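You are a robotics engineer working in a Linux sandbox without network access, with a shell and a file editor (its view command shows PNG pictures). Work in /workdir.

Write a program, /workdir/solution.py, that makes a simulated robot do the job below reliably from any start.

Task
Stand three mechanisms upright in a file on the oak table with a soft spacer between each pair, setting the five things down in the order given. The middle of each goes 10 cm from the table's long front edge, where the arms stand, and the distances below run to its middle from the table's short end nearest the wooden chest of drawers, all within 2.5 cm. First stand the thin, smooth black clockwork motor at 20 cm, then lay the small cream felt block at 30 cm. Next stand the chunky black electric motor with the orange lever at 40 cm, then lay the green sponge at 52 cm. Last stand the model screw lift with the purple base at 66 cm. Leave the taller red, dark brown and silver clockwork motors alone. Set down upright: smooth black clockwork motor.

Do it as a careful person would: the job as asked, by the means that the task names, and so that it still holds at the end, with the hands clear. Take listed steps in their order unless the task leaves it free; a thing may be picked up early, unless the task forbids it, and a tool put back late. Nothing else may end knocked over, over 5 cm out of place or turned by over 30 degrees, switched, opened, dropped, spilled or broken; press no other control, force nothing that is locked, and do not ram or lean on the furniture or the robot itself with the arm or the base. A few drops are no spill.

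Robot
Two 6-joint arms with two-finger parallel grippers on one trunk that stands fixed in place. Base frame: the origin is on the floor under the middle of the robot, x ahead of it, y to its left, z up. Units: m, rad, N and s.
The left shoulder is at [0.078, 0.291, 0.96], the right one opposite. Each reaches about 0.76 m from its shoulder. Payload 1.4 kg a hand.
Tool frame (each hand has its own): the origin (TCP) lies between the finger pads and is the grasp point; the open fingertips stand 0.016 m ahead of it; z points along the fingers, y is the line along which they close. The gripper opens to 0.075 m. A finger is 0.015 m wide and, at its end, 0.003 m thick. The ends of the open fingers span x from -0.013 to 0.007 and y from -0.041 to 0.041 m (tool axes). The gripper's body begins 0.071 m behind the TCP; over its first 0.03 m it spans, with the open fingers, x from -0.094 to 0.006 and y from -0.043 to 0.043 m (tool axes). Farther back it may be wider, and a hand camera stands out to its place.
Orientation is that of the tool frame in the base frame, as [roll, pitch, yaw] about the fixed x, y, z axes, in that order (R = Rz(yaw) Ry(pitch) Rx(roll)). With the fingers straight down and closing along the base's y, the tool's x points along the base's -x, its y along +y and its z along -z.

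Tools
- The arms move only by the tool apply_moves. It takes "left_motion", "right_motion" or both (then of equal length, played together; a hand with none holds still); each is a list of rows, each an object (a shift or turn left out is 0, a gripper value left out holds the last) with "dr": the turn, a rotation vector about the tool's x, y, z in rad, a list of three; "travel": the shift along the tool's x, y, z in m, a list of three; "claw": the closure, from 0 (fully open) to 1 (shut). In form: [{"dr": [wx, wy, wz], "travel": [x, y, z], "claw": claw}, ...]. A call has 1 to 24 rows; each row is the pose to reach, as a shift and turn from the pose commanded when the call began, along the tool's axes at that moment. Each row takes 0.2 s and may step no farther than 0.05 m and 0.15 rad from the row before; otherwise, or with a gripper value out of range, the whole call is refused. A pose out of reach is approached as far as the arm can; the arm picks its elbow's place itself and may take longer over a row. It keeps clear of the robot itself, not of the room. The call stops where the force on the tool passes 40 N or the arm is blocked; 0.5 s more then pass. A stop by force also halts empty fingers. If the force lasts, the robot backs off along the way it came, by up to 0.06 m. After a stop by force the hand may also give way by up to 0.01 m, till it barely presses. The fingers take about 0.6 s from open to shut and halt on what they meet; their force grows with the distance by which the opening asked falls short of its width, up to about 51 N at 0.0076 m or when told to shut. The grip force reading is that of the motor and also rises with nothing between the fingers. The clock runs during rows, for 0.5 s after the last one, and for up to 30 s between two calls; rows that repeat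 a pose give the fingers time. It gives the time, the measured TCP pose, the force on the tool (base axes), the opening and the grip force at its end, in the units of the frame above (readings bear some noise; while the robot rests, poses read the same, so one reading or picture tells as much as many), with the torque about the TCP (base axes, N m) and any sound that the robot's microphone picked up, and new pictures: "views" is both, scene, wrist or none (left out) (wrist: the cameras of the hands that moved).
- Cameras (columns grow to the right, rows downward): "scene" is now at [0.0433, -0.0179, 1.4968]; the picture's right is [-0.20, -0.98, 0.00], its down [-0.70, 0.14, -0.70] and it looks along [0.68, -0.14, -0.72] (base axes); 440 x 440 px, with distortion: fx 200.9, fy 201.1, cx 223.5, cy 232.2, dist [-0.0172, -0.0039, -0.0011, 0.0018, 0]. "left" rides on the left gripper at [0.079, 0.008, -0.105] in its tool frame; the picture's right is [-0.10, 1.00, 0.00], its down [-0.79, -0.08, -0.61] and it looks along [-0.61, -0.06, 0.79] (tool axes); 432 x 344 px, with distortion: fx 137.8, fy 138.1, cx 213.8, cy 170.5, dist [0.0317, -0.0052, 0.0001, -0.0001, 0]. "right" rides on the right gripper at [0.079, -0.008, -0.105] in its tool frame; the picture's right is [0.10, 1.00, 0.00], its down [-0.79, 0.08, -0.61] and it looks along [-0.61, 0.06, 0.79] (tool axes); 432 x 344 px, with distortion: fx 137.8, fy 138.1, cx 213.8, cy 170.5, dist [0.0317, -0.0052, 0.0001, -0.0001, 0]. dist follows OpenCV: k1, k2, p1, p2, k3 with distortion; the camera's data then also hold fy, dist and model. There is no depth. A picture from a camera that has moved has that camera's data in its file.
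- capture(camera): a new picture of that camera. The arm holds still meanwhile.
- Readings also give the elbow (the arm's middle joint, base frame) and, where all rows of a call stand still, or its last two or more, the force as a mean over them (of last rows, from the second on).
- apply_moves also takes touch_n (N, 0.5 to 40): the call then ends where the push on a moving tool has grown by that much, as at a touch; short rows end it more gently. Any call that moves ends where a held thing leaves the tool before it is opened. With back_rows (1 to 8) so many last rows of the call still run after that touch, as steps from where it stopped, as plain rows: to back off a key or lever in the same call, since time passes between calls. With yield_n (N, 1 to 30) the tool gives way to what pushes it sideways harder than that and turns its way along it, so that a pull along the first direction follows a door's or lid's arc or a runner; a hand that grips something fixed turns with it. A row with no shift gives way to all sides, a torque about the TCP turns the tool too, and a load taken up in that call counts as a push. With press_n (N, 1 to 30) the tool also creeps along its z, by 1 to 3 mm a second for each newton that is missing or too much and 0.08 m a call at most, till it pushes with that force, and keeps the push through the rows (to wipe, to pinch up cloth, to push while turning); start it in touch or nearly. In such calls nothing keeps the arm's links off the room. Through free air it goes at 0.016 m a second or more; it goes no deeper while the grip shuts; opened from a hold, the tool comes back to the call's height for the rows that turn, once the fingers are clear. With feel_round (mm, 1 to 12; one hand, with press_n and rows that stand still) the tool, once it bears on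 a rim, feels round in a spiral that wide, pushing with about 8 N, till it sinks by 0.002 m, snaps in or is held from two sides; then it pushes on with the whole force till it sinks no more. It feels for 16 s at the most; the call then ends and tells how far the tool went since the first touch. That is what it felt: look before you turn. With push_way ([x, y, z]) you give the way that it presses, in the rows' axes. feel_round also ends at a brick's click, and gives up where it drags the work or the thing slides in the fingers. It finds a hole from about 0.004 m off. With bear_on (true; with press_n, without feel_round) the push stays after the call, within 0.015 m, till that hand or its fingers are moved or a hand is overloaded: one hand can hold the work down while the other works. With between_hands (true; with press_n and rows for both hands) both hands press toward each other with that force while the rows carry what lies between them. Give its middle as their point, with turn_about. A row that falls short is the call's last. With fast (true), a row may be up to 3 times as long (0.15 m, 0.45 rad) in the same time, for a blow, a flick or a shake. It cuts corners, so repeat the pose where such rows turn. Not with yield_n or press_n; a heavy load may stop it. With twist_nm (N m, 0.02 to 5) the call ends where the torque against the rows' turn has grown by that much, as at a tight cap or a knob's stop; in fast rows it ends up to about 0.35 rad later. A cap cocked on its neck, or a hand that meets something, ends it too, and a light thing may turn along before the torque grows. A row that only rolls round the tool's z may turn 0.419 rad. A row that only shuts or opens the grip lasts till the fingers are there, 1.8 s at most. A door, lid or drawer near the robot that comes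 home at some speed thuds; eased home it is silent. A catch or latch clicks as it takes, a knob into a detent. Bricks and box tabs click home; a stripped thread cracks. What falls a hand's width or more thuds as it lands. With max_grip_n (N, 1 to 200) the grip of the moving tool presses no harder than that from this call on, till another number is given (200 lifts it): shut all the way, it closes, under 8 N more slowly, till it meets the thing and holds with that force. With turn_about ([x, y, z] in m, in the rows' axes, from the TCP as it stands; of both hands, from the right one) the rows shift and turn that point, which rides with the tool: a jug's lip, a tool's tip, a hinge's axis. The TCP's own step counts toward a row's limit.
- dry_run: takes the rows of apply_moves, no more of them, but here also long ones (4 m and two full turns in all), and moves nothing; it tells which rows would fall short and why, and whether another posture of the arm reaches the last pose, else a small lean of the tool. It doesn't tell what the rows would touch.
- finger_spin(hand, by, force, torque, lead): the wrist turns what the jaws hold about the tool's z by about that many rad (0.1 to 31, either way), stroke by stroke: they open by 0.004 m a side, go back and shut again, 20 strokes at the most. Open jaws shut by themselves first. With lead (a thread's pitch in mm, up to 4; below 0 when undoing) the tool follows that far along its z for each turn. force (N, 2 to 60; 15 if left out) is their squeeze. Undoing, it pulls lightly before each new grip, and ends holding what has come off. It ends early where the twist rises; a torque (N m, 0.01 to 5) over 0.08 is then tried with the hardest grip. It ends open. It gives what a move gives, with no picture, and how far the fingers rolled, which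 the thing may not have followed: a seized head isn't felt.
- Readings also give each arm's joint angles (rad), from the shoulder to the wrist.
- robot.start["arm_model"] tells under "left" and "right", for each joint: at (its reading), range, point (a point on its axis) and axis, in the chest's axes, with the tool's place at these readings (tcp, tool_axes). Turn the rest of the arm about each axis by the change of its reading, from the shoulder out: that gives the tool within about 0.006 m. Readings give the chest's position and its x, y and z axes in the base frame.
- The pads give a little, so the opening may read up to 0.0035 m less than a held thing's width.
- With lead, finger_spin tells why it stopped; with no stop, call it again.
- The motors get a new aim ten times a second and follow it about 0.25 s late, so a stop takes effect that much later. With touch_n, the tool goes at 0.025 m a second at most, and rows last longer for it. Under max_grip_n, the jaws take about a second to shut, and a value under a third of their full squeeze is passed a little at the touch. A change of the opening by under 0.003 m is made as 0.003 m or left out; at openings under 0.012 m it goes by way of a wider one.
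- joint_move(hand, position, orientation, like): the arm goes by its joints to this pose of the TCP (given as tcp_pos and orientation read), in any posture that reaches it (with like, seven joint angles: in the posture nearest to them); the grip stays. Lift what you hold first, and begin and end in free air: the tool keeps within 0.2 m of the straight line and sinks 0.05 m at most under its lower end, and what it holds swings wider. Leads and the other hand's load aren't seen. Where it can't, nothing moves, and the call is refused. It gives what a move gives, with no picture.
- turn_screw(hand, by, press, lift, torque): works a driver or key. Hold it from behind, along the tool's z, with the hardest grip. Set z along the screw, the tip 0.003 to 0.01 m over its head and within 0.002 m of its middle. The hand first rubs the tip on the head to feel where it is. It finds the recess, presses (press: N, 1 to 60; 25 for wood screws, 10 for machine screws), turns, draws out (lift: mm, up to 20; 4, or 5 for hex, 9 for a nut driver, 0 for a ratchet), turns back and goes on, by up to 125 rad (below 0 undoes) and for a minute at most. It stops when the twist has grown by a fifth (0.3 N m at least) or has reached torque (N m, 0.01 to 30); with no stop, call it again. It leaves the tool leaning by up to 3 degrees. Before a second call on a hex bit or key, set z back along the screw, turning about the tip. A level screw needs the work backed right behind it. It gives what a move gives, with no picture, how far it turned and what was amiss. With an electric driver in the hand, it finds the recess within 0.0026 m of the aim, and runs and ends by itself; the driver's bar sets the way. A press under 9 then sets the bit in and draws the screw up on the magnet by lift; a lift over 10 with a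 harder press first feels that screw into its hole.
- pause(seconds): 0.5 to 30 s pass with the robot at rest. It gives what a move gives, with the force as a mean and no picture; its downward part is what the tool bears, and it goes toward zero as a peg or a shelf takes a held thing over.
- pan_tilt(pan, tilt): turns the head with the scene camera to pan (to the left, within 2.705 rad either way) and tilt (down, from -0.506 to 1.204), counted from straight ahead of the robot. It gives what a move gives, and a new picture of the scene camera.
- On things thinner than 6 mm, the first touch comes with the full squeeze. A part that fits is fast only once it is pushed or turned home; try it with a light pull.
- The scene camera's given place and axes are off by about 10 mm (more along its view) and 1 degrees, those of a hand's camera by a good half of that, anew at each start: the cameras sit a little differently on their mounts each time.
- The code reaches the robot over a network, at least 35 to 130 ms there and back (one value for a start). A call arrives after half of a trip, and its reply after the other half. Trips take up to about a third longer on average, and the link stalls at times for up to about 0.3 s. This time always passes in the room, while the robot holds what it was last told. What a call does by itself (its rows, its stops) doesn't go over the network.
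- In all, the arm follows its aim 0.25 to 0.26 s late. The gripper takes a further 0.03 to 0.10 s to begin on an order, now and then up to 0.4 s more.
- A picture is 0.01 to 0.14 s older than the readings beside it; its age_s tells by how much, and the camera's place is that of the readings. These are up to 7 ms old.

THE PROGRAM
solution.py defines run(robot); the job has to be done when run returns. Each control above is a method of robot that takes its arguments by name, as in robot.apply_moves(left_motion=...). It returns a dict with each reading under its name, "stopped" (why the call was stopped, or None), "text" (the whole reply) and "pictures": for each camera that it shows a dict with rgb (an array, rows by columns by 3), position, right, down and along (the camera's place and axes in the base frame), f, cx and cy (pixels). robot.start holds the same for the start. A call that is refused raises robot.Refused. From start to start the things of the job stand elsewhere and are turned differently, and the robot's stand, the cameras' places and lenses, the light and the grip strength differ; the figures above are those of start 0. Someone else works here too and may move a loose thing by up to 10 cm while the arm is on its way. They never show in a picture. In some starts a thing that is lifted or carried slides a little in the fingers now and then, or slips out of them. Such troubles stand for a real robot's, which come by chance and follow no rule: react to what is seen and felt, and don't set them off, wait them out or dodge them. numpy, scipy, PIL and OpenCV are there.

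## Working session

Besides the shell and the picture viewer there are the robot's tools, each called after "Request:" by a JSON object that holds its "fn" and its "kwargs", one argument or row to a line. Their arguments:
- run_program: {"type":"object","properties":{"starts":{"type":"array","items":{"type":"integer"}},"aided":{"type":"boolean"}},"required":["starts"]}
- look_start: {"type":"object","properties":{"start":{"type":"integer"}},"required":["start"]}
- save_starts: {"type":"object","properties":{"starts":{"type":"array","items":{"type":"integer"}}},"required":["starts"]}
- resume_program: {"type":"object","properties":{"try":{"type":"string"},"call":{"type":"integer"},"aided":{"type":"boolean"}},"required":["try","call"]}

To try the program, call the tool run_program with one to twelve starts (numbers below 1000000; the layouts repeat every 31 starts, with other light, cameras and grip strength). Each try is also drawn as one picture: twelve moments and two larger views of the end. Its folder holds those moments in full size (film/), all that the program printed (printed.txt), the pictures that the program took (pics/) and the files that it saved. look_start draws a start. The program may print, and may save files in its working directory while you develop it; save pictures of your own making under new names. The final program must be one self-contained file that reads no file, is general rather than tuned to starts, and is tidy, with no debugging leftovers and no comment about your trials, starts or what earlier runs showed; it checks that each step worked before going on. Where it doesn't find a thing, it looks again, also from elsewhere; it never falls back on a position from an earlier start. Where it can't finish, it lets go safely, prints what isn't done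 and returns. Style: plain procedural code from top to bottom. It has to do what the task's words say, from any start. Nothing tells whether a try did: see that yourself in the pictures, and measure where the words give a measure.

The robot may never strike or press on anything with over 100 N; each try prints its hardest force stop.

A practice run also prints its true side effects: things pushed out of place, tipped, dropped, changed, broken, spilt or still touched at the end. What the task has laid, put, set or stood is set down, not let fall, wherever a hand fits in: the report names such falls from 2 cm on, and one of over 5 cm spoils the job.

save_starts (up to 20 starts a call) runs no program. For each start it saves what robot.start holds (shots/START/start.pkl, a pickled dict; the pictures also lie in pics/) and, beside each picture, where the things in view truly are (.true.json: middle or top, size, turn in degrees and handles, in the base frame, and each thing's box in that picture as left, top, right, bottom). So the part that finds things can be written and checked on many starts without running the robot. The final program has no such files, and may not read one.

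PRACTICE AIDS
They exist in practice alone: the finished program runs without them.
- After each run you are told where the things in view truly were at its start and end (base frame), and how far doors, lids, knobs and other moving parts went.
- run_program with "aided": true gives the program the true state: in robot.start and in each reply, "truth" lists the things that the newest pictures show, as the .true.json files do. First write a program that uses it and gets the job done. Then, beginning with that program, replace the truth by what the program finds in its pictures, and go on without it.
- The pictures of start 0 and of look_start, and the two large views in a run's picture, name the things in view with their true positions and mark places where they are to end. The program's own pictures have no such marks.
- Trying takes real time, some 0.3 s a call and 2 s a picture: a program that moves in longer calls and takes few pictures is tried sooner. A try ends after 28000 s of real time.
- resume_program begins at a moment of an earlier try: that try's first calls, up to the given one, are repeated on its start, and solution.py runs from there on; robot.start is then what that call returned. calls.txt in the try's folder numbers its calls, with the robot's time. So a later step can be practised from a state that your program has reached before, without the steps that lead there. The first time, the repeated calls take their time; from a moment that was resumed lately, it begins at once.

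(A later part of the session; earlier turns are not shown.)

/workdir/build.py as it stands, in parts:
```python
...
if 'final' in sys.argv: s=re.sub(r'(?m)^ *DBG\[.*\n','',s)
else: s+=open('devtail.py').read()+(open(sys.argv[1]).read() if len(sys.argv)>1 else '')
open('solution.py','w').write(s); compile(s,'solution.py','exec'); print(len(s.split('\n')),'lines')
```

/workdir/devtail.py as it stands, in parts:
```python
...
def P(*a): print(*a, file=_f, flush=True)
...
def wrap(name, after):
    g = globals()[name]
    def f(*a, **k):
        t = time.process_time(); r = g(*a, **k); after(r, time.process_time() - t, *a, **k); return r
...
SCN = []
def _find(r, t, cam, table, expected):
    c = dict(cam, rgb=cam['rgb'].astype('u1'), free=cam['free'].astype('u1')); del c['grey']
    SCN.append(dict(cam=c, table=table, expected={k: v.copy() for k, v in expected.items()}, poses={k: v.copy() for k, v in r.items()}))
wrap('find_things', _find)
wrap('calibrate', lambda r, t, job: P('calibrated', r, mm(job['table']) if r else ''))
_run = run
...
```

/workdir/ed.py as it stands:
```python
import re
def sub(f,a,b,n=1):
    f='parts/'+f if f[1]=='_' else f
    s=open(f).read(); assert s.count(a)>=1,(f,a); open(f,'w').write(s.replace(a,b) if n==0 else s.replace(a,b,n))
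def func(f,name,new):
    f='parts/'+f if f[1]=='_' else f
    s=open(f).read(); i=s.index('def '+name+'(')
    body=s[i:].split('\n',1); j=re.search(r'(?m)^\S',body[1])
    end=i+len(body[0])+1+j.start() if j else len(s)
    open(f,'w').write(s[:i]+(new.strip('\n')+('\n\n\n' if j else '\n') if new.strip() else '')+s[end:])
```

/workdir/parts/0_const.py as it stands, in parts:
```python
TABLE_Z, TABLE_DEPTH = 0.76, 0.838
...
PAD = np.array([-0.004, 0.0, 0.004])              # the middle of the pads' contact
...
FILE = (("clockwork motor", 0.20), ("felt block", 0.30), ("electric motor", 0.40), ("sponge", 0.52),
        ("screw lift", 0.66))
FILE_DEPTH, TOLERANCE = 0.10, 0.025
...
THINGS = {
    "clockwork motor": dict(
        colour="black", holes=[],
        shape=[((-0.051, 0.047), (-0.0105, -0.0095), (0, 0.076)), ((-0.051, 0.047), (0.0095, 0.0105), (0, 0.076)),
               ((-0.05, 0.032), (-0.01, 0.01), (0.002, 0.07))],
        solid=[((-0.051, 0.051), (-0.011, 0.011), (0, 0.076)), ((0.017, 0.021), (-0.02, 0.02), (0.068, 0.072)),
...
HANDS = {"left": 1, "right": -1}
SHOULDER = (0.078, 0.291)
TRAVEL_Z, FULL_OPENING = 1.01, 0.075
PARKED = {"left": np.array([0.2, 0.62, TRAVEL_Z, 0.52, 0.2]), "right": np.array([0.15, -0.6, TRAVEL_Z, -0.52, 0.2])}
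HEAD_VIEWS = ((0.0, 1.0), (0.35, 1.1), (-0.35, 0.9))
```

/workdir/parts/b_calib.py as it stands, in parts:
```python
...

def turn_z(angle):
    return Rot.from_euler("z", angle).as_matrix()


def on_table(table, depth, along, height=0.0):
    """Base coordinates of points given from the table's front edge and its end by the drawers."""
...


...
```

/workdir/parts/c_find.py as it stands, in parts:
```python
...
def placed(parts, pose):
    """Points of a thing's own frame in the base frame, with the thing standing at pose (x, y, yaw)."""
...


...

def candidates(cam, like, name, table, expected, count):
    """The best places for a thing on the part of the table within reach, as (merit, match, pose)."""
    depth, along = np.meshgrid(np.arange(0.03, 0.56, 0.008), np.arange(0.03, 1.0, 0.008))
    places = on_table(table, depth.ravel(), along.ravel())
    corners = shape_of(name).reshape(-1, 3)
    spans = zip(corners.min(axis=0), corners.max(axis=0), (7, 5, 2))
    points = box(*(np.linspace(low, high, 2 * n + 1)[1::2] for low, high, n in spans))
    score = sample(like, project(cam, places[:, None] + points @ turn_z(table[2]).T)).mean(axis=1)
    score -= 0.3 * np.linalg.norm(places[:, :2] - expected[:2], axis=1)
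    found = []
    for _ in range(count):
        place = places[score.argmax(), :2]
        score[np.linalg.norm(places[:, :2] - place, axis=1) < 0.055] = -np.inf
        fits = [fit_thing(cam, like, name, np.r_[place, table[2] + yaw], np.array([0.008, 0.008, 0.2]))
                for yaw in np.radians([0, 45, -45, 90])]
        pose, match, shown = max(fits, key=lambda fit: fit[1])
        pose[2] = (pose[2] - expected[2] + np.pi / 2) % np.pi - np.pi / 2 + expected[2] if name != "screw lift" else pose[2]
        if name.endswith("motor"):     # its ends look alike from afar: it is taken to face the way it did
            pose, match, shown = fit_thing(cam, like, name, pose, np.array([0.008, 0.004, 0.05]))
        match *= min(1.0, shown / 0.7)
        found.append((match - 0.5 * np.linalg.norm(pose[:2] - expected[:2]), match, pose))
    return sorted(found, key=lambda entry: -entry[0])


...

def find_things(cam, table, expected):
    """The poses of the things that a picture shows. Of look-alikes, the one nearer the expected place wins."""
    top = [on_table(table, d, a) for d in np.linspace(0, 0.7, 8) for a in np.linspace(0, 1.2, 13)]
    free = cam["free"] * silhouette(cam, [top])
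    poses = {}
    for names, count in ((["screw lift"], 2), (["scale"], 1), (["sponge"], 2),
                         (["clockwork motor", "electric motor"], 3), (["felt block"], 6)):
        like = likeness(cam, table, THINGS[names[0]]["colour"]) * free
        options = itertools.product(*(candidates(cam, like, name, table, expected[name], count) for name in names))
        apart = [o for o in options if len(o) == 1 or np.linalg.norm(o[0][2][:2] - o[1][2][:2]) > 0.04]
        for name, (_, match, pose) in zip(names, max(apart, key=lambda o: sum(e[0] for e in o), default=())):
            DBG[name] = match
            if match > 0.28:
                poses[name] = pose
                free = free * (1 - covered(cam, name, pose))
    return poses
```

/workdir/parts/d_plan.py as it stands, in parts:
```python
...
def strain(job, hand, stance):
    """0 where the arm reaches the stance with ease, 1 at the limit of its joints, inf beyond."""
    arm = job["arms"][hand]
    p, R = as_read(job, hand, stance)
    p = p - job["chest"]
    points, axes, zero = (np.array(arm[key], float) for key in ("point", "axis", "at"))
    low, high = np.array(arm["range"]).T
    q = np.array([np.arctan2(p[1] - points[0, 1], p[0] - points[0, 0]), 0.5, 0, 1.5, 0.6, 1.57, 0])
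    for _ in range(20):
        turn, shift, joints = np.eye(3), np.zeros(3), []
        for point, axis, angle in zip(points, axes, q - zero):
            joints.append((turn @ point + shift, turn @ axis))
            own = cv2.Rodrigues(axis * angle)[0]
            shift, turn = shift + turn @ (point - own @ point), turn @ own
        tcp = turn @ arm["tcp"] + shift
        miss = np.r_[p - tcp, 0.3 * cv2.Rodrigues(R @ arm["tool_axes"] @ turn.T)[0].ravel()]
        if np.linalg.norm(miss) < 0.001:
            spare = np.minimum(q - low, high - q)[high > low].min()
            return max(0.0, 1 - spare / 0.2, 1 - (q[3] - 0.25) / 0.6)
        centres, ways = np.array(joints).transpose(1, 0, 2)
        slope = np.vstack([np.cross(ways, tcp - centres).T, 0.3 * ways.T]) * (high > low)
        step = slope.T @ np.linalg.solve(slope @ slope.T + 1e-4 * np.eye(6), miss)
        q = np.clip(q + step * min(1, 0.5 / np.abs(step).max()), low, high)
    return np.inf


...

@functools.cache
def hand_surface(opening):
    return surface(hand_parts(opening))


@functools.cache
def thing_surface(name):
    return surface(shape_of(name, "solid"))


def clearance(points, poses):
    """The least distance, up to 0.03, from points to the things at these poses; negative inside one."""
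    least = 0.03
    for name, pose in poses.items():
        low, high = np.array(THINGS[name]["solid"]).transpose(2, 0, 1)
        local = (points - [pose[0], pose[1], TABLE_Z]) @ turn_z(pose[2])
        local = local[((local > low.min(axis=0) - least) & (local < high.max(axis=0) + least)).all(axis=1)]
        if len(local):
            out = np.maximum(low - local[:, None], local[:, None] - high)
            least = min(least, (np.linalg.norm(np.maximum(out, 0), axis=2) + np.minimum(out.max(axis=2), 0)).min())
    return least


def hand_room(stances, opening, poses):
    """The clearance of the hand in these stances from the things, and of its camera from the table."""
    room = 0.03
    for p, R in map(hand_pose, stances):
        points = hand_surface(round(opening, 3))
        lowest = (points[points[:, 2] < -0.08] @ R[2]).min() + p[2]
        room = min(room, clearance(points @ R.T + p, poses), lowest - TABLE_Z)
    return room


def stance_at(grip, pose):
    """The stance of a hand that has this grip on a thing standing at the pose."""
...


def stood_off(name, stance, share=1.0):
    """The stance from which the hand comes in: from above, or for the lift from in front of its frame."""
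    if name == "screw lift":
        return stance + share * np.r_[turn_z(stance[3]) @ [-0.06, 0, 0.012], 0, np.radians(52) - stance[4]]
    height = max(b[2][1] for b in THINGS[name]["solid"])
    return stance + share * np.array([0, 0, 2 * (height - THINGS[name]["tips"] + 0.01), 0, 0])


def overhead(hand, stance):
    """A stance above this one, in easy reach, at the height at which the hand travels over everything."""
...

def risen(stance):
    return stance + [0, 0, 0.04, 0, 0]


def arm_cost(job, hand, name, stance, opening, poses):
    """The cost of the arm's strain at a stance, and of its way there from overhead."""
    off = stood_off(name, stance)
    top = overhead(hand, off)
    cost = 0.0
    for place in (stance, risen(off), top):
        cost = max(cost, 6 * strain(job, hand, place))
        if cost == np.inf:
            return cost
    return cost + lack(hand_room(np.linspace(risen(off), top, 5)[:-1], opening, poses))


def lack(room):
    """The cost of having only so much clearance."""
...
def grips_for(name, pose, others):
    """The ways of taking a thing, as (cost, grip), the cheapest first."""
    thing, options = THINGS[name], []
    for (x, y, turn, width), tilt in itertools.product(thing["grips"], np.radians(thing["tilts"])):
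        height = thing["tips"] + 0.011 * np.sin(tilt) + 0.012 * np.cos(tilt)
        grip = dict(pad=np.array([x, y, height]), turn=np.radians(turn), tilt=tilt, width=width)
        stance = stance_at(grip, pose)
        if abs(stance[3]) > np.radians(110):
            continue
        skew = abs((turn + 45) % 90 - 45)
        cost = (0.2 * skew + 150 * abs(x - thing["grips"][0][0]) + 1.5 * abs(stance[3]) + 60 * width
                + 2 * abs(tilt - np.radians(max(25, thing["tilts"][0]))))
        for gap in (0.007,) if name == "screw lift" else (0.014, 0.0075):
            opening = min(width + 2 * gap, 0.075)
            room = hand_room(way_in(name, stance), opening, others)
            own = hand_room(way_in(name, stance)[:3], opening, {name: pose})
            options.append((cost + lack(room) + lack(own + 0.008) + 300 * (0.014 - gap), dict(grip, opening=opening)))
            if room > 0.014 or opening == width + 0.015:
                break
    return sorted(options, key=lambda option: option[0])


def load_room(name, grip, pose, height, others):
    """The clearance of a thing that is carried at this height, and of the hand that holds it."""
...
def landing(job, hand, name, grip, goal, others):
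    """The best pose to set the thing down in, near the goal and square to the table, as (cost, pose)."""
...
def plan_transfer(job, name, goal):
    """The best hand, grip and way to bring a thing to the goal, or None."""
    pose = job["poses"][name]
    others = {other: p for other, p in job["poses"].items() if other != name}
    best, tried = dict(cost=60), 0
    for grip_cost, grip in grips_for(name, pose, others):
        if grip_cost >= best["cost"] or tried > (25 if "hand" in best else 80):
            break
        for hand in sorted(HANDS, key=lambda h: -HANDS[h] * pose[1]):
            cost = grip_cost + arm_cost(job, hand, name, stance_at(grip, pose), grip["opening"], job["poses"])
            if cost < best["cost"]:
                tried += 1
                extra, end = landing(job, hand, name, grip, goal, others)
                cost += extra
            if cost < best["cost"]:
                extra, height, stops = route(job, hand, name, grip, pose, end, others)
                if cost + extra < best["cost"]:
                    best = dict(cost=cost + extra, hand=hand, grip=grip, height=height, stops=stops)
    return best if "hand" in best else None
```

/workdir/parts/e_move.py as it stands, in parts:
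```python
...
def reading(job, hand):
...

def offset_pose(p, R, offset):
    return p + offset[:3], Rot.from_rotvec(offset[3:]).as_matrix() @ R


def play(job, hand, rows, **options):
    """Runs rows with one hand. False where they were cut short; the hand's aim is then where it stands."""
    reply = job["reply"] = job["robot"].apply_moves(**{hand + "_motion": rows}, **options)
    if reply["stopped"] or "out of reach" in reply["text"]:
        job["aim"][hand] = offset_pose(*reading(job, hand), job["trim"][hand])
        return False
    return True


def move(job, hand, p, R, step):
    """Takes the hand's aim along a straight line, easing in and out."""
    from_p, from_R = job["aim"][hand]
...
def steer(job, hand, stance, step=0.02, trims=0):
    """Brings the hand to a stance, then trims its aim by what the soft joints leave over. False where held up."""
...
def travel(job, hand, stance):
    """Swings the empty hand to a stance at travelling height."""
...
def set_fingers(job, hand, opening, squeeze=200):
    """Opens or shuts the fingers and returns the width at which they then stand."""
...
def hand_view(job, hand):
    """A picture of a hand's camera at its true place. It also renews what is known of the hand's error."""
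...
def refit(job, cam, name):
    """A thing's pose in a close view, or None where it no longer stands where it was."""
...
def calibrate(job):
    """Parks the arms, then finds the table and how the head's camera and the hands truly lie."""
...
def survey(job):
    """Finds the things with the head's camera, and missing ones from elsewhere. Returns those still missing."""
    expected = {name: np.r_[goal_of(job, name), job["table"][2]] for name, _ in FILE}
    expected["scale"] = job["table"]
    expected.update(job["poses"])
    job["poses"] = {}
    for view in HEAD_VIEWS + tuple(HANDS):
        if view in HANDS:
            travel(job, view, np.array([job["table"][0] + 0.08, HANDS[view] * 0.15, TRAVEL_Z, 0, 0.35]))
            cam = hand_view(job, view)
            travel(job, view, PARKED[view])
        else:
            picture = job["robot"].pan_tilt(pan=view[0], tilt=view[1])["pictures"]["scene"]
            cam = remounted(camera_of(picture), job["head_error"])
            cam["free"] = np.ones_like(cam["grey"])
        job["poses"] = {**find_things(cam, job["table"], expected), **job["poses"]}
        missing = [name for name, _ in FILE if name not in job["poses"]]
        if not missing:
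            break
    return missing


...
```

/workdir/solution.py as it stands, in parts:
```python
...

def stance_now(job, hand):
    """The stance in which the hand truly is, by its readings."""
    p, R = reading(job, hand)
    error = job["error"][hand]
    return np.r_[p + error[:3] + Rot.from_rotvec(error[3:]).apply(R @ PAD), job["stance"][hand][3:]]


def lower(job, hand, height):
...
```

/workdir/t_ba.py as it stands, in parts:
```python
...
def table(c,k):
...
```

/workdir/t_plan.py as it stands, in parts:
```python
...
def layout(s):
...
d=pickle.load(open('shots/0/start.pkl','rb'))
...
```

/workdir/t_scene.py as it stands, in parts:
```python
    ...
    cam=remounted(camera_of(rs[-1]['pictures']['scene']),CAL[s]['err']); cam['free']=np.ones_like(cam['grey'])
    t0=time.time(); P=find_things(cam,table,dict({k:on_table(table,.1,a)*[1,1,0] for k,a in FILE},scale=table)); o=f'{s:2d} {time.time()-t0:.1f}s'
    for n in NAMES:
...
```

```bash
cd /workdir && python - <<'E'
from ed import *
func('b_calib.py','turn_z','''
def turn_z(angle):
    cos, sin = np.cos(angle), np.sin(angle)
    return np.array([[cos, -sin, 0], [sin, cos, 0], [0, 0, 1]])
''')
func('d_plan.py','clearance','''
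@functools.cache
def bounds(name):
    """The lower and upper corners of a thing's solid boxes, and how far they reach out and up."""
    low, high = np.array(THINGS[name]["solid"]).transpose(2, 0, 1)
    return low, high, np.hypot(*np.maximum(-low, high).max(axis=0)[:2]), high[:, 2].max()


def clearance(points, poses):
    """The least distance, up to 0.02, from points to the things at these poses; negative inside one."""
    least = 0.02
    x, y, z = points.T
    for name, pose in poses.items():
        low, high, radius, top = bounds(name)
        margin = max(least, 0)
        near = (z < TABLE_Z + top + margin) & ((x - pose[0]) ** 2 + (y - pose[1]) ** 2 < (radius + margin) ** 2)
        if near.any():
            local = ((points[near] - [pose[0], pose[1], TABLE_Z]) @ turn_z(pose[2])).T
            out = np.maximum(low[..., None] - local, local - high[..., None])
            least = min(least, (np.linalg.norm(np.maximum(out, 0), axis=1) + np.minimum(out.max(axis=1), 0)).min())
    return least
''')
sub('d_plan.py','''    room = 0.03
    for p, R in map(hand_pose, stances):
        points = hand_surface(round(opening, 3))
        lowest = (points[points[:, 2] < -0.08] @ R[2]).min() + p[2]
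        room = min(room, clearance(points @ R.T + p, poses), lowest - TABLE_Z)
    return room
''','''    room, points = np.inf, hand_surface(round(opening, 3))
    for p, R in map(hand_pose, stances):
        moved = points @ R.T + p
        room = min(room, clearance(moved, poses), moved[points[:, 2] < -0.08, 2].min() - TABLE_Z)
    return room
''')
sub('d_plan.py','"""0 where the arm reaches the stance with ease, 1 at the limit of its joints, inf beyond."""','"""0 where the arm reaches the stance with ease, up to 1 near the limits of its joints, inf beyond."""')
sub('d_plan.py','''            return max(0.0, 1 - spare / 0.2, 1 - (q[3] - 0.25) / 0.6)
''','''            worst = max(0.0, (0.2 - spare) / 0.17, (0.85 - q[3]) / 0.45)
            return worst if worst < 1 else np.inf
''')
sub('d_plan.py','for place in (stance, risen(off), top):','for place in (stance, risen(stance), risen(off), top):')
func('d_plan.py','route','''
def bends(table, start, end):
    """Ways from one pose to another, as the poses at which they bend."""
    ways = [[], [(end[0], start[1])], [(start[0] - 0.03, start[1])], [(start[0], end[1])], [(start[0] + 0.03, end[1])]]
    for x in table[0] + np.array([0.21, 0.26, 0.31]):
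        ways += [[(x, end[1])], [(x, start[1]), (x, end[1])]]
    yaws = (start[2], end[2]) if abs(end[2] - start[2]) > 0.25 else (end[2],)
    return [[np.r_[corner, yaw] for corner in way] for way in ways for yaw in yaws]


def route(job, hand, name, grip, start, end, others, budget):
    """The lowest clear way to carry a thing, beside the others rather than over them, as (cost, height, stops)."""
    end = np.r_[end[:2], start[2] + stance_at(grip, end)[3] - stance_at(grip, start)[3]]
    tightest = min(load_room(name, grip, pose, CARRY_HEIGHTS[0], others) for pose in (start, end))
    options = []
    for way in bends(job["table"], start, end):
        if all(strain(job, hand, risen(stance_at(grip, pose))) < 1 for pose in way):
            legs = list(zip([start] + way, way + [end]))
            lengths = [np.linalg.norm((b - a)[:2]) + 0.1 * abs(b[2] - a[2]) for a, b in legs]
            poses = np.vstack([np.linspace(a, b, int(length / 0.015) + 2) for (a, b), length in zip(legs, lengths)])
            options += [(120 * (height - CARRY_HEIGHTS[0]) + 8 * (height > 0.045) + 0.5 * len(way) + 5 * sum(lengths),
                         height, way + [end], poses) for height in CARRY_HEIGHTS]
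    best = (budget, None, None)
    for cost, height, stops, poses in sorted(options, key=lambda option: option[0]):
        if cost >= best[0]:
            break
        extra = 0.0
        for pose in np.vstack([poses[i::5] for i in (2, 0, 4, 1, 3)]):
            room = load_room(name, grip, pose, height, others)
            over = height > CARRY_HEIGHTS[0] and clearance(placed(thing_surface(name), pose), others) < -0.002
            extra = max(extra, lack(room) - lack(tightest) + 5 * over if room > min(0, tightest - 0.001) else np.inf)
            if cost + extra >= best[0]:
                break
        else:
            best = (cost + extra, height, stops)
    return best
''')
sub('d_plan.py','''                extra, height, stops = route(job, hand, name, grip, pose, end, others)
                if cost + extra < best["cost"]:
''','''                extra, height, stops = route(job, hand, name, grip, pose, end, others, best["cost"] - cost)
                if stops:
''')
sub('0_const.py','TRAVEL_Z, FULL_OPENING = 1.01, 0.075','TRAVEL_Z, FULL_OPENING = 1.01, 0.075\nCARRY_HEIGHTS = (0.012, 0.028, 0.042, 0.06, 0.085, 0.16)')
E
(python t_plan.py $(seq 0 15) > /tmp/a.txt & python t_plan.py $(seq 16 30) > /tmp/b.txt; wait); cat /tmp/a.txt /tmp/b.txt
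```

```text
 0   4s |  2 r t25 r20 h1 |  5 r t35 r20 h1 y-10 |  3 l t35 r20 h1 | 14 r t40 r20 h4c x-25 y0 |  7 l t68 r16 h1 y0
 1   3s |  2 r t25 r20 h1 | 10 r t30 r 7 h1 y12 |  3 l t25 r20 h1 | 14 r t40 r20 h4c x-12 y12 |  7 l t68 r16 h1 y0
 2   2s |  2 r t25 r20 h1 |  3 r t30 r20 h1 y3 |  3 l t25 r20 h1 | 11 r t40 r20 h4c x0 y0 |  6 l t68 r16 h1 y0
 3   5s |  2 r t25 r20 h1 |  5 r t35 r20 h1 y1 |  3 l t25 r20 h1 | 27 r t40 r20 h8 x0 y0 |  6 l t68 r16 h1 y0
 4   3s |  2 r t25 r20 h1 |  5 r t30 r20 h1 y26 |  3 l t25 r20 h1 | 12 l t40 r20 h1c x0 y0 |  6 l t68 r16 h1 y0
 5   3s |  2 r t30 r20 h1 | 20 r t45 r12 h1c y90 |  3 l t25 r20 h1 | 10 l t40 r17 h4c x0 y0 |  7 l t68 r16 h1 y0
 6   3s |  2 r t25 r20 h1 | 15 r t40 r19 h4c y90 |  3 l t25 r20 h1 | 10 r t40 r20 h4c x0 y0 |  6 l t68 r16 h1 y0
 7   5s |  2 r t25 r14 h1 |  5 r t35 r20 h1 y-9 |  3 l t30 r20 h1 | 27 r t40 r19 h8 x0 y0 |  7 l t68 r16 h1 y0
 8   4s |  2 r t25 r20 h1 |  3 r t30 r17 h1 y-2 |  3 l t25 r20 h1 | 10 r t40 r20 h4c x0 y0 |  7 l t68 r16 h1 y0
 9   4s |  2 r t25 r20 h1 |  4 r t30 r20 h1 y31 |  4 l t35 r20 h1 | 29 r t40 r20 h8 x0 y12 |  6 l t68 r16 h1 y0
10   2s |  2 r t25 r20 h1 |  4 r t25 r20 h1 y32 |  3 l t35 r20 h1 |  9 r t35 r20 h3c x0 y0 |  7 l t68 r16 h1 y0
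11   2s |  2 r t25 r20 h1 |  5 r t30 r20 h1 y11 |  3 l t30 r20 h1 | 15 r t45 r20 h4c x-12 y0 |  7 l t68 r16 h1 y0
12   3s |  2 r t25 r20 h1 | 12 r t50 r10 h1 y74 |  3 l t30 r20 h1 | 16 r t40 r20 h4c x0 y0 |  6 l t68 r16 h1 y0
13   2s |  2 r t25 r20 h1 |  4 r t25 r20 h1 y25 |  3 l t25 r20 h1 | 17 r t40 r 8 h4c x0 y0 |  7 l t68 r16 h1 y0
14   3s |  2 r t25 r20 h1 |  5 l t35 r13 h1 y6 |  3 l t25 r20 h1 | 19 l t50 r19 h1c x-12 y0 |  7 l t68 r16 h1 y0
15   3s |  2 r t25 r20 h1 |  3 r t30 r20 h1 y6 |  3 l t25 r20 h1 | 17 r t45 r20 h4c x-12 y0 |  6 l t68 r16 h1 y0
16   3s |  2 r t25 r20 h1 |  4 r t30 r20 h1 y-1 |  3 l t30 r20 h1 | 15 r t45 r14 h4c x-12 y0 |  7 l t68 r16 h1 y0
17   3s |  2 r t25 r20 h1 |  4 r t35 r20 h1 y-8 |  3 l t35 r20 h1 | 10 r t40 r20 h4c x0 y0 |  6 l t68 r16 h1 y0
18   3s |  2 r t25 r20 h1 |  5 r t30 r20 h1 y17 |  3 l t30 r20 h1 | 16 r t45 r14 h4c x-12 y0 |  7 l t68 r16 h1 y0
19   2s |  2 r t25 r20 h1 |  6 r t30 r20 h1 y46 |  3 l t25 r20 h1 | 12 l t40 r13 h4c x0 y0 |  6 l t68 r16 h1 y0
20   3s |  2 r t25 r20 h1 |  7 r t30 r13 h1 y31 |  3 l t35 r20 h1 | 18 r t45 r20 h4c x-12 y0 |  6 l t68 r16 h1 y0
21   4s |  2 r t25 r20 h1 |  5 r t30 r20 h1 y66 |  3 l t25 r20 h1 | 16 r t40 r20 h4c x0 y0 |  7 l t68 r16 h1 y0
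22   4s |  2 r t30 r20 h1 | 16 r t45 r 5 h1 y46 |  3 l t35 r20 h1 | 29 r t50 r13 h8 x0 y0 |  6 l t68 r16 h1 y0
23   3s |  2 r t25 r20 h1 |  5 l t30 r19 h1 y-29 |  3 l t25 r20 h1 | 10 l t40 r15 h4c x0 y0 |  7 l t68 r16 h1 y0
24   2s |  2 r t25 r20 h1 |  4 r t25 r18 h1 y49 |  3 l t35 r20 h1 | 22 r t25 r14 h1c x-25 y12 |  6 l t68 r16 h1 y0
25   3s |  2 r t25 r20 h1 |  4 r t30 r20 h1 y35 |  3 l t25 r20 h1 | 10 r t40 r20 h4c x0 y0 |  6 l t68 r16 h1 y0
26   3s |  2 r t25 r20 h1 |  3 r t35 r20 h1 y-2 |  3 l t30 r20 h1 | 16 r t40 r20 h4c x0 y0 |  7 l t68 r16 h1 y0
27   2s |  2 r t25 r20 h1 |  5 r t35 r19 h1 y-10 |  3 l t25 r20 h1 | 10 r t40 r19 h4c x0 y0 |  6 l t68 r16 h1 y0
28   3s |  2 r t30 r20 h1 |  4 r t30 r20 h1 y32 |  3 l t35 r20 h1 | 33 r t45 r 5 h4c x-25 y0 |  7 l t68 r16 h1 y0
29   2s |  2 r t25 r20 h1 |  4 r t35 r20 h1 y-2 |  4 l t30 r20 h1 |  8 r t30 r20 h1c x0 y12 |  6 l t68 r16 h1 y0
30   6s |  2 r t25 r20 h1 | 13 r t40 r 8 h1c y15 |  3 l t30 r20 h1 | 11 l t40 r14 h4c x0 y0 |  6 l t68 r16 h1 y0
```

```bash
cd /workdir && cat > t_dbg.py <<'E'
from t_plan import *
s=int(sys.argv[1]); table,P=layout(s)
job=dict(arms=d['arm_model'],chest=np.array(d['chest position']),error={h:np.zeros(6) for h in HANDS},table=table,poses=P)
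for n,a in FILE[:3]: P[n]=np.r_[on_table(table,.1,a)[:2],0]
name='sponge'; oth={k:v for k,v in P.items() if k!=name}; print({k:(v-table).round(2) for k,v in P.items()})
for c,g in grips_for(name,P[name],oth):
    if g['turn']!=0 or g['pad'][0]!=0: continue
    for h in HANDS:
        a=arm_cost(job,h,name,stance_at(g,P[name]),g['opening'],P); l,end=landing(job,h,name,g,on_table(table,.1,.52),oth)
        r=route(job,h,name,g,P[name],end,oth,60) if end is not None else None
        print(round(np.degrees(g['tilt'])),h,round(c),round(a,1),round(l,1),r and (round(r[0]),r[1]),end is not None and [round(strain(job,h,risen(stance_at(g,w[-1]))),1) for w in bends(table,P[name],end) if len(w)==1])
E
python t_dbg.py 3
```

```text
{'clockwork motor': array([0.1, 0.2, 0. ]), 'felt block': array([0.1, 0.3, 0. ]), 'electric motor': array([0.1, 0.4, 0. ]), 'sponge': array([0.23, 0.31, 0.  ]), 'screw lift': array([0.23, 0.76, 0.  ]), 'scale': array([0.39, 0.12, 0.  ])}
25 left 4 inf 0.0 (2, 0.012) [0.0, inf, 0.0, 0.0, 0.0, 0.0, inf]
25 right 4 3.5 6.8 (23, 0.085) [0.0, 0.0, 0.0, 0.0, inf, inf, inf, inf, inf, inf, inf, inf, inf, inf]
20 left 4 inf 0.0 (2, 0.012) [np.float64(0.2), inf, 0.0, np.float64(0.7), 0.0, np.float64(0.6), inf]
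20 right 4 inf inf None False
30 left 4 inf 0.0 (2, 0.012) [0.0, inf, 0.0, 0.0, 0.0, 0.0, np.float64(0.8)]
30 right 4 0.0 2.8 (23, 0.085) [0.0, 0.0, inf, inf, inf, inf, inf]
15 left 4 inf 0.6 (2, 0.012) [np.float64(0.9), inf, np.float64(0.3), inf, 0.0, inf, inf]
15 right 4 inf inf None False
35 left 4 inf 0.0 (4, 0.028) [0.0, inf, 0.0, 0.0, 0.0, 0.0, np.float64(0.0)]
35 right 4 0.0 1.0 (23, 0.085) [0.0, 0.0, inf, inf, inf, inf, inf]
10 left 4 inf 5.5 (2, 0.012) [inf, inf, inf, inf, np.float64(0.3), inf, inf]
10 right 4 inf inf None False
40 left 4 inf 0.0 (6, 0.042) [0.0, np.float64(0.4), 0.0, 0.0, 0.0, 0.0, 0.0]
40 right 4 0.0 0.0 (23, 0.085) [0.0, 0.0, inf, inf, inf, inf, inf]
5 left 4 inf inf None False
5 right 4 inf inf None False
0 left 4 inf inf None False
0 right 4 inf inf None False
45 left 8 inf 0.0 (9, 0.042) [0.0, 0.0, 0.0, 0.0, 0.0, 0.0, 0.0]
45 right 8 0.0 0.0 (23, 0.085) [0.0, 0.0, inf, inf, inf, inf, inf]
50 left 39 2.8 0.0 (16, 0.06) [0.0, 0.0, 0.0, 0.0, 0.0, 0.0, 0.0]
50 right 39 0.0 0.0 (16, 0.06) [0.0, 0.0, inf, inf, np.float64(0.3), inf, inf]
55 left 68 0.0 6.5 (16, 0.06) [0.0, 0.0, 0.0, 0.0, 0.0, 0.0, 0.0]
55 right 68 0.0 6.5 (16, 0.06) [0.0, 0.0, np.float64(0.3), inf, 0.0, inf, inf]
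```

```bash
cd /workdir && python - <<'E'
from ed import *
sub('d_plan.py','''def bends(table, start, end):
    """Ways from one pose to another, as the poses at which they bend."""''','''def bends(table, hand, start, end):
    """Ways from one pose to another, as the poses at which they bend. A hand turned inward reaches farther across."""''')
sub('d_plan.py','''    yaws = (start[2], end[2]) if abs(end[2] - start[2]) > 0.25 else (end[2],)
''','''    yaws = [end[2], end[2] - 0.5 * HANDS[hand]] + [start[2]] * int(abs(end[2] - start[2]) > 0.25)
''')
sub('d_plan.py','bends(job["table"], start, end)','bends(job["table"], hand, start, end)')
E
(python t_plan.py $(seq 0 15) > /tmp/a.txt & python t_plan.py $(seq 16 30) > /tmp/b.txt; wait); cat /tmp/a.txt /tmp/b.txt | cut -d'|' -f1,3,5 | paste - -
```

```text
 0   4s |  5 r t35 r20 h1 y-10 | 13 r t50 r20 h3c x0 y0 	 1   4s | 10 r t30 r 7 h1 y12 | 14 r t40 r20 h4c x-12 y12 
 2   2s |  3 r t30 r20 h1 y3 |  8 r t50 r20 h1c x0 y0 	 3   4s |  5 r t35 r20 h1 y1 | 10 r t40 r20 h4c x0 y0 
 4   3s |  5 r t30 r20 h1 y26 | 12 l t40 r20 h1c x0 y0 	 5   4s | 20 r t45 r12 h1c y90 | 10 l t40 r17 h4c x0 y0 
 6   4s | 14 r t45 r15 h4c y90 | 10 r t40 r20 h4c x0 y0 	 7   4s |  5 r t35 r20 h1 y-9 | 11 r t40 r19 h4c x0 y0 
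 8   5s |  3 r t30 r17 h1 y-2 | 10 r t40 r20 h4c x0 y0 	 9   4s |  4 r t30 r20 h1 y31 | 15 r t40 r18 h4c x-25 y0 
10   2s |  4 r t25 r20 h1 y32 |  9 r t35 r20 h3c x0 y0 	11   3s |  5 r t30 r20 h1 y11 | 12 r t40 r20 h4c x0 y0 
12   3s | 12 r t50 r10 h1 y74 | 10 r t40 r20 h4c x0 y0 	13   2s |  4 r t25 r20 h1 y25 | 15 r t50 r 7 h1c x0 y0 
14   3s |  5 l t35 r13 h1 y6 | 19 l t50 r19 h1c x-12 y0 	15   3s |  3 r t30 r20 h1 y6 | 17 r t45 r20 h4c x-12 y0 
16   3s |  4 r t30 r20 h1 y-1 | 12 r t40 r14 h4c x-12 y0 	17   3s |  4 r t35 r20 h1 y-8 | 10 r t40 r20 h4c x0 y0 
18   3s |  5 r t30 r20 h1 y17 | 10 r t40 r20 h4c x0 y0 	19   2s |  6 r t30 r20 h1 y46 | 12 l t40 r13 h4c x0 y0 
20   1s |  7 r t30 r13 h1 y31 |  9 r t50 r20 h1c x0 y0 	21   3s |  5 r t30 r20 h1 y66 | 10 r t40 r20 h4c x0 y0 
22   3s | 16 r t45 r 5 h1 y46 | 16 r t45 r14 h4c x-12 y0 	23   3s |  5 l t30 r19 h1 y-29 | 10 l t40 r15 h4c x0 y0 
24   2s |  4 r t25 r18 h1 y49 | 22 r t25 r14 h1c x-25 y12 	25   3s |  4 r t30 r20 h1 y35 | 10 r t50 r20 h1cc x12 y0 
26   3s |  3 r t35 r20 h1 y-2 | 10 r t40 r20 h4c x0 y0 	27   3s |  5 r t35 r19 h1 y-10 | 10 r t40 r19 h4c x0 y0 
28   3s |  4 r t30 r20 h1 y32 | 24 r t45 r12 h4c x-25 y0 	29   2s |  4 r t35 r20 h1 y-2 |  8 r t30 r20 h1c x0 y12 
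30   7s | 13 r t40 r 8 h1c y15 | 11 l t40 r14 h4c x0 y0 	
```

```bash
cd /workdir && cat > parts/f_job.py <<'E'
# ---------------------------------------------------------------- the job

def sight(job, name, hand, first):
    """Looks at a thing with the hand's camera and sets its pose right. False where it is no longer there."""
    before = job["poses"][name]
    pose = refit(job, hand_view(job, hand), name)
    if pose is None:      # it counts as still there where the head's camera has found it again at this very place
        missed, job["missed"][name] = job["missed"].get(name, np.inf), before
        return np.linalg.norm((missed - before)[:2]) < 0.008
    change, ahead = pose - before, turn_z(job["stance"][hand][3])[:, 0]
    if np.linalg.norm(change[:2]) < 0.014:
        change -= (0.5 if first else 1.0) * (change @ ahead) * ahead     # a low view tells the range poorly
        if first:
            job["error"][hand][1] -= change[1]      # the planks don't show an error along them
            change[1] = 0
    job["poses"][name] = before + change
    return True


def take(job, name, hand, grip):
    """Closes in on a thing by sight and grips it. False where it has moved or the grip isn't right."""
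    def way(i):
        return way_in(name, stance_at(grip, job["poses"][name]))[i]

    looks = (0, 1) if name == "screw lift" else (1, 2)
    if not travel(job, hand, overhead(hand, way(0))):
        return False
    set_fingers(job, hand, grip["opening"])
    for i in (0, 1, 2, 4):
        if not steer(job, hand, way(i), 0.008 if i else 0.03, 2 if i else 0):
            return False
        if i in looks and not sight(job, name, hand, i == looks[0]):
            return False
        if i == looks[1] and not steer(job, hand, way(i), 0.008, 3):
            return False
    pose = job["poses"][name]
    pad = (stance_now(job, hand)[:3] - [pose[0], pose[1], TABLE_Z]) @ turn_z(pose[2])
    across = turn_z(grip["turn"])[:, 1]
    grip["pad"] = pad - across * ((pad - grip["pad"]) @ across)       # the fingers centre the thing between them
    grip["held"] = set_fingers(job, hand, 0.0, THINGS[name]["squeeze"])
    return -(0.04 if name == "sponge" else 0.006) < grip["held"] - grip["width"] < 0.006


def holds(job, hand, grip):
    return job["reply"][hand + "_grip_width"] > 0.5 * grip["held"]


def carry(job, name, hand, grip, height, stops):
    """Lifts the gripped thing and carries it to just above the last stop. False where it slips out or is held up."""
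    start = job["poses"][name]
    legs = [(start, height, 0.006, 4)] + [(pose, height, 0.012, 0) for pose in stops] + [(stops[-1], 0.008, 0.008, 2)]
    stances = [stance_at(grip, pose) + [0, 0, above, 0, 0] for pose, above, _, _ in legs]
    for i, (pose, _, step, trims) in enumerate(legs):
        arrived = steer(job, hand, stances[i], step, trims)
        if not holds(job, hand, grip):
            job["poses"][name] = pose + np.r_[(stance_now(job, hand) - stances[i])[:2], 0]
            return False
        if not arrived and i < len(legs) - 1:
            for stance in stances[:i][::-1]:
                steer(job, hand, stance, 0.012)
            return False
    job["poses"][name] = stops[-1]
    return True


def lower(job, hand, height):
    """Lets the hand sink till the table has taken the load over, which should be with the pads at this height."""
    stance, push = job["stance"][hand].copy(), 0.009
    for _ in range(60):
        stance[2] = stance_now(job, hand)[2]
        job["trim"][hand] = np.array([0, 0, -push, 0, 0, 0])
        steer(job, hand, stance.copy(), 0.004)
        now, borne = stance_now(job, hand)[2], job["reply"][hand + "_contact_force"][2] > 4.5
        resting = stance[2] - now < 0.0015
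        push += 0.004 * resting
        if now < height - 0.004 or (resting and (borne or now < height + 0.003 or push > 0.02)):
            break
    job["trim"][hand] = np.array([0, 0, -0.004, 0, 0, 0])
    steer(job, hand, stance_now(job, hand))


def transfer(job, name, plan):
    """Carries out a plan, lets go and parks the hand. True where the thing was set down at the plan's end."""
    hand, grip = plan["hand"], dict(plan["grip"])
    done = take(job, name, hand, grip) and carry(job, name, hand, grip, plan["height"], plan["stops"])
    if "held" in grip:
        if job["reply"][hand + "_grip_width"] > 0.003:
            lower(job, hand, TABLE_Z + grip["pad"][2])
        set_fingers(job, hand, grip["opening"])
    job["trim"][hand] = np.zeros(6)
    stance = stance_now(job, hand)
    if "held" in grip or name == "screw lift" and stance[4] > LIFT_VIEW_TILT + 0.01:
        stance = stood_off(name, stance)
        steer(job, hand, stance, 0.008, 1)
    steer(job, hand, risen(stance), 0.02)
    steer(job, hand, overhead(hand, stance), 0.03)
    set_fingers(job, hand, FULL_OPENING)
    travel(job, hand, PARKED[hand])
    return done


def arrange(job):
    """Sets the things down one after the other. Returns why it couldn't go on, or None."""
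    if not calibrate(job):
        return "the table's edges weren't found"
    tries = {name: 0 for name, _ in FILE}
    while True:
        missing = survey(job)
        if missing:
            return "can't see the " + " or the ".join(missing)
        for index, (name, _) in enumerate(FILE[:job["done"]]):
            if np.linalg.norm(job["poses"][name][:2] - goal_of(job, name)) > 0.75 * TOLERANCE:
                job["done"] = min(job["done"], index)
        if job["done"] == len(FILE):
            return None
        name = FILE[job["done"]][0]
        tries[name] += 1
        if tries[name] > 8:
            return "the " + name + " wouldn't go to its place"
        plan = plan_transfer(job, name, goal_of(job, name))
        aside = None if plan and plan["cost"] < CRAMPED else plan_room(job, name)
        if aside:
            transfer(job, *aside)
        elif not plan:
            return "there is no clear way to move the " + name
        elif transfer(job, name, plan):
            job["done"] += 1


def run(robot):
    start = robot.start
    job = dict(robot=robot, reply=start, arms=start["arm_model"], chest=np.array(start["chest position"]),
               poses={}, missed={}, stance={}, done=0,
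               error={hand: np.zeros(6) for hand in HANDS}, trim={hand: np.zeros(6) for hand in HANDS},
               mount=dict.fromkeys(HANDS), known=dict.fromkeys(HANDS, False))
    job["aim"] = {hand: reading(job, hand) for hand in HANDS}
    problem = arrange(job)
    if problem:
        print("Not done:", ", ".join(name for name, _ in FILE[job["done"]:]), "-", problem)
    else:
        print("All five things are in their places.")
E
cat >> parts/d_plan.py <<'E'


def goal_of(job, name):
    return on_table(job["table"], FILE_DEPTH, dict(FILE)[name])[:2]


def plan_room(job, name):
    """A thing that is in the way of this one and a plan to put it aside, or None. Later things are tried first."""
    def easy(poses):
        plan = plan_transfer(dict(job, poses=poses), name, goal_of(job, name))
        return plan is not None and plan["cost"] < CRAMPED

    spots = on_table(job["table"], *np.meshgrid(np.arange(0.1, 0.37, 0.04), np.arange(0.1, 0.85, 0.04))).reshape(-1, 3)
    for other, _ in FILE[::-1]:
        rest = {key: pose for key, pose in job["poses"].items() if key != other}
        if other == name or not easy(rest):
            continue
        taken = [rest[name][:2]] + [goal_of(job, key) for key, _ in FILE if key != other]
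        tried = 0
        for spot in sorted(spots, key=lambda s: np.linalg.norm(s[:2] - job["poses"][other][:2])):
            pose = np.r_[spot[:2], job["table"][2]]
            if (np.linalg.norm(taken - pose[:2], axis=1).min() < bounds(other)[2] + 0.07
                    or clearance(placed(thing_surface(other), pose), rest) < 0.02):
                continue
            tried += 1
            if tried > 12:
                break
            plan = plan_transfer(job, other, pose) if easy({**rest, other: pose}) else None
            if plan and plan["cost"] < CRAMPED:
                return other, plan
    return None
E
python - <<'E'
from ed import *
func('e_move.py','goal_of','')
s=open('parts/e_move.py').read().rstrip()+'\n'; open('parts/e_move.py','w').write(s)
sub('0_const.py','CARRY_HEIGHTS =','CRAMPED = 36                                      # the cost from which a plan all but touches something\nLIFT_VIEW_TILT = 0.91\nCARRY_HEIGHTS =')
sub('d_plan.py','np.radians(52) - stance[4]','LIFT_VIEW_TILT - stance[4]')
func('d_plan.py','way_in','''
def risen(stance):
    return stance + [0, 0, 0.04, 0, 0]


def way_in(name, stance):
    """The stances by which the hand comes to this one."""
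    way = [stood_off(name, stance, share) for share in (1, 0.55, 0.25, 0)]
    return [risen(way[0])] + way
''')
s=open('parts/d_plan.py').read(); a='def risen(stance):\n    return stance + [0, 0, 0.04, 0, 0]\n\n\n'; i=s.rindex(a); assert s.count(a)==2; open('parts/d_plan.py','w').write(s[:i]+s[i+len(a):])
sub('d_plan.py','way_in(name, stance)[:3]','way_in(name, stance)[2:]')
sub('e_move.py','''    reply = job["reply"] = job["robot"].apply_moves(**{hand + "_motion": rows}, **options)
    if reply["stopped"] or "out of reach" in reply["text"]:
        job["aim"][hand] = offset_pose(*reading(job, hand), job["trim"][hand])
        return False
    return True
''','''    try:
        reply = job["reply"] = job["robot"].apply_moves(**{hand + "_motion": rows}, **options)
        if not reply["stopped"] and "out of reach" not in reply["text"]:
            return True
    except job["robot"].Refused as reason:
        print("A move was refused:", reason)
    job["aim"][hand] = offset_pose(*reading(job, hand), job["trim"][hand])
    return False
''')
sub('e_move.py','def offset_pose(','''def stance_now(job, hand):
    """The stance in which the hand truly is, by its readings."""
    p, R = offset_pose(*reading(job, hand), job["error"][hand])
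    return np.r_[p + R @ PAD, job["stance"][hand][3:]]


def offset_pose(''')
sub('c_find.py','def candidates(cam, like, name, table, expected, count):','def candidates(cam, like, name, table, expected, pull, count):')
sub('c_find.py','score -= 0.3 * np.linalg','score -= 0.6 * pull * np.linalg')
sub('c_find.py','match - 0.5 * np.linalg','match - pull * np.linalg')
sub('c_find.py','def find_things(cam, table, expected):','def find_things(cam, table, expected, pull):')
sub('c_find.py','expected[name], count)','expected[name], pull, count)')
sub('e_move.py','''    job["poses"] = {}
''','''    pull, job["poses"] = 1.5 if job["poses"] else 0.5, {}
''')
sub('e_move.py','job["table"], expected)','job["table"], expected, pull)')
sub('devtail.py','def _find(r, t, cam, table, expected):','def _find(r, t, cam, table, expected, pull):')
sub('devtail.py',"dict(cam=c, table=table,","dict(cam=c, table=table, pull=pull,")
sub('t_scene.py',"scale=table))","scale=table),.5)")
sub('devtail.py',"wrap('calibrate'","wrap('plan_room', lambda r, t, job, name: P('ROOM', name, r and r[0], f'{t:.0f}s'))\nwrap('calibrate'")
E
python build.py; cat > t_room.py <<'E'
from t_plan import *
rng=np.random.default_rng(int(sys.argv[1]))
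for it in range(int(sys.argv[2])):
    s=rng.integers(31); table,P=layout(s); k=rng.integers(5); name=FILE[k][0]
    job=dict(arms=d['arm_model'],chest=np.array(d['chest position']),error={h:np.zeros(6) for h in HANDS},table=table,poses=P)
    for n,a in FILE[:k]: P[n]=np.r_[on_table(table,.1,a)[:2],0]
    mv=name if rng.random()<.6 else FILE[rng.integers(k,5)][0]
    while 1:
        a=rng.uniform(0,6.28); q=P[mv]+np.r_[rng.uniform(.03,.1)*np.array([np.cos(a),np.sin(a)]),rng.uniform(-.1,.1)]
        if q[0]-table[0]>.06 and clearance(placed(thing_surface(mv),q),{n:v for n,v in P.items() if n!=mv})>.008: break
    P[mv]=q; t=time.time(); p=plan_transfer(job,name,goal_of(job,name))
    if not p or p['cost']>=CRAMPED:
        r=plan_room(job,name); print(s,name,'moved',mv,(q-table).round(2),p and round(p['cost']),r and (r[0],round(r[1]['cost']),(r[1]['stops'][-1]-table).round(2)),round(time.time()-t),flush=True)
E
(timeout 500 python t_room.py 1 100 > /tmp/a.txt & timeout 500 python t_room.py 2 100 > /tmp/b.txt; wait); cat /tmp/a.txt /tmp/b.txt
```

```text
1119 lines
14 screw lift moved screw lift [ 0.44  0.62 -0.05] None None 0
11 sponge moved sponge [0.37 0.24 0.06] 47 None 8
14 felt block moved felt block [ 0.28  0.47 -3.08] 52 ('electric motor', 3, array([0.22, 0.74, 0.  ])) 2
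14 screw lift moved screw lift [0.47 0.72 0.02] None None 0
21 screw lift moved screw lift [0.47 0.64 0.05] None None 0Traceback (most recent call last):
  File "<stdin>", line 50, in <module>
  File "/workdir/ed.py", line 4, in sub
    s=open(f).read(); assert s.count(a)>=1,(f,a); open(f,'w').write(s.replace(a,b) if n==0 else s.replace(a,b,n))
      ~~~~^^^
FileNotFoundError: [Errno 2] No such file or directory: 'parts/t_scene.py'
```

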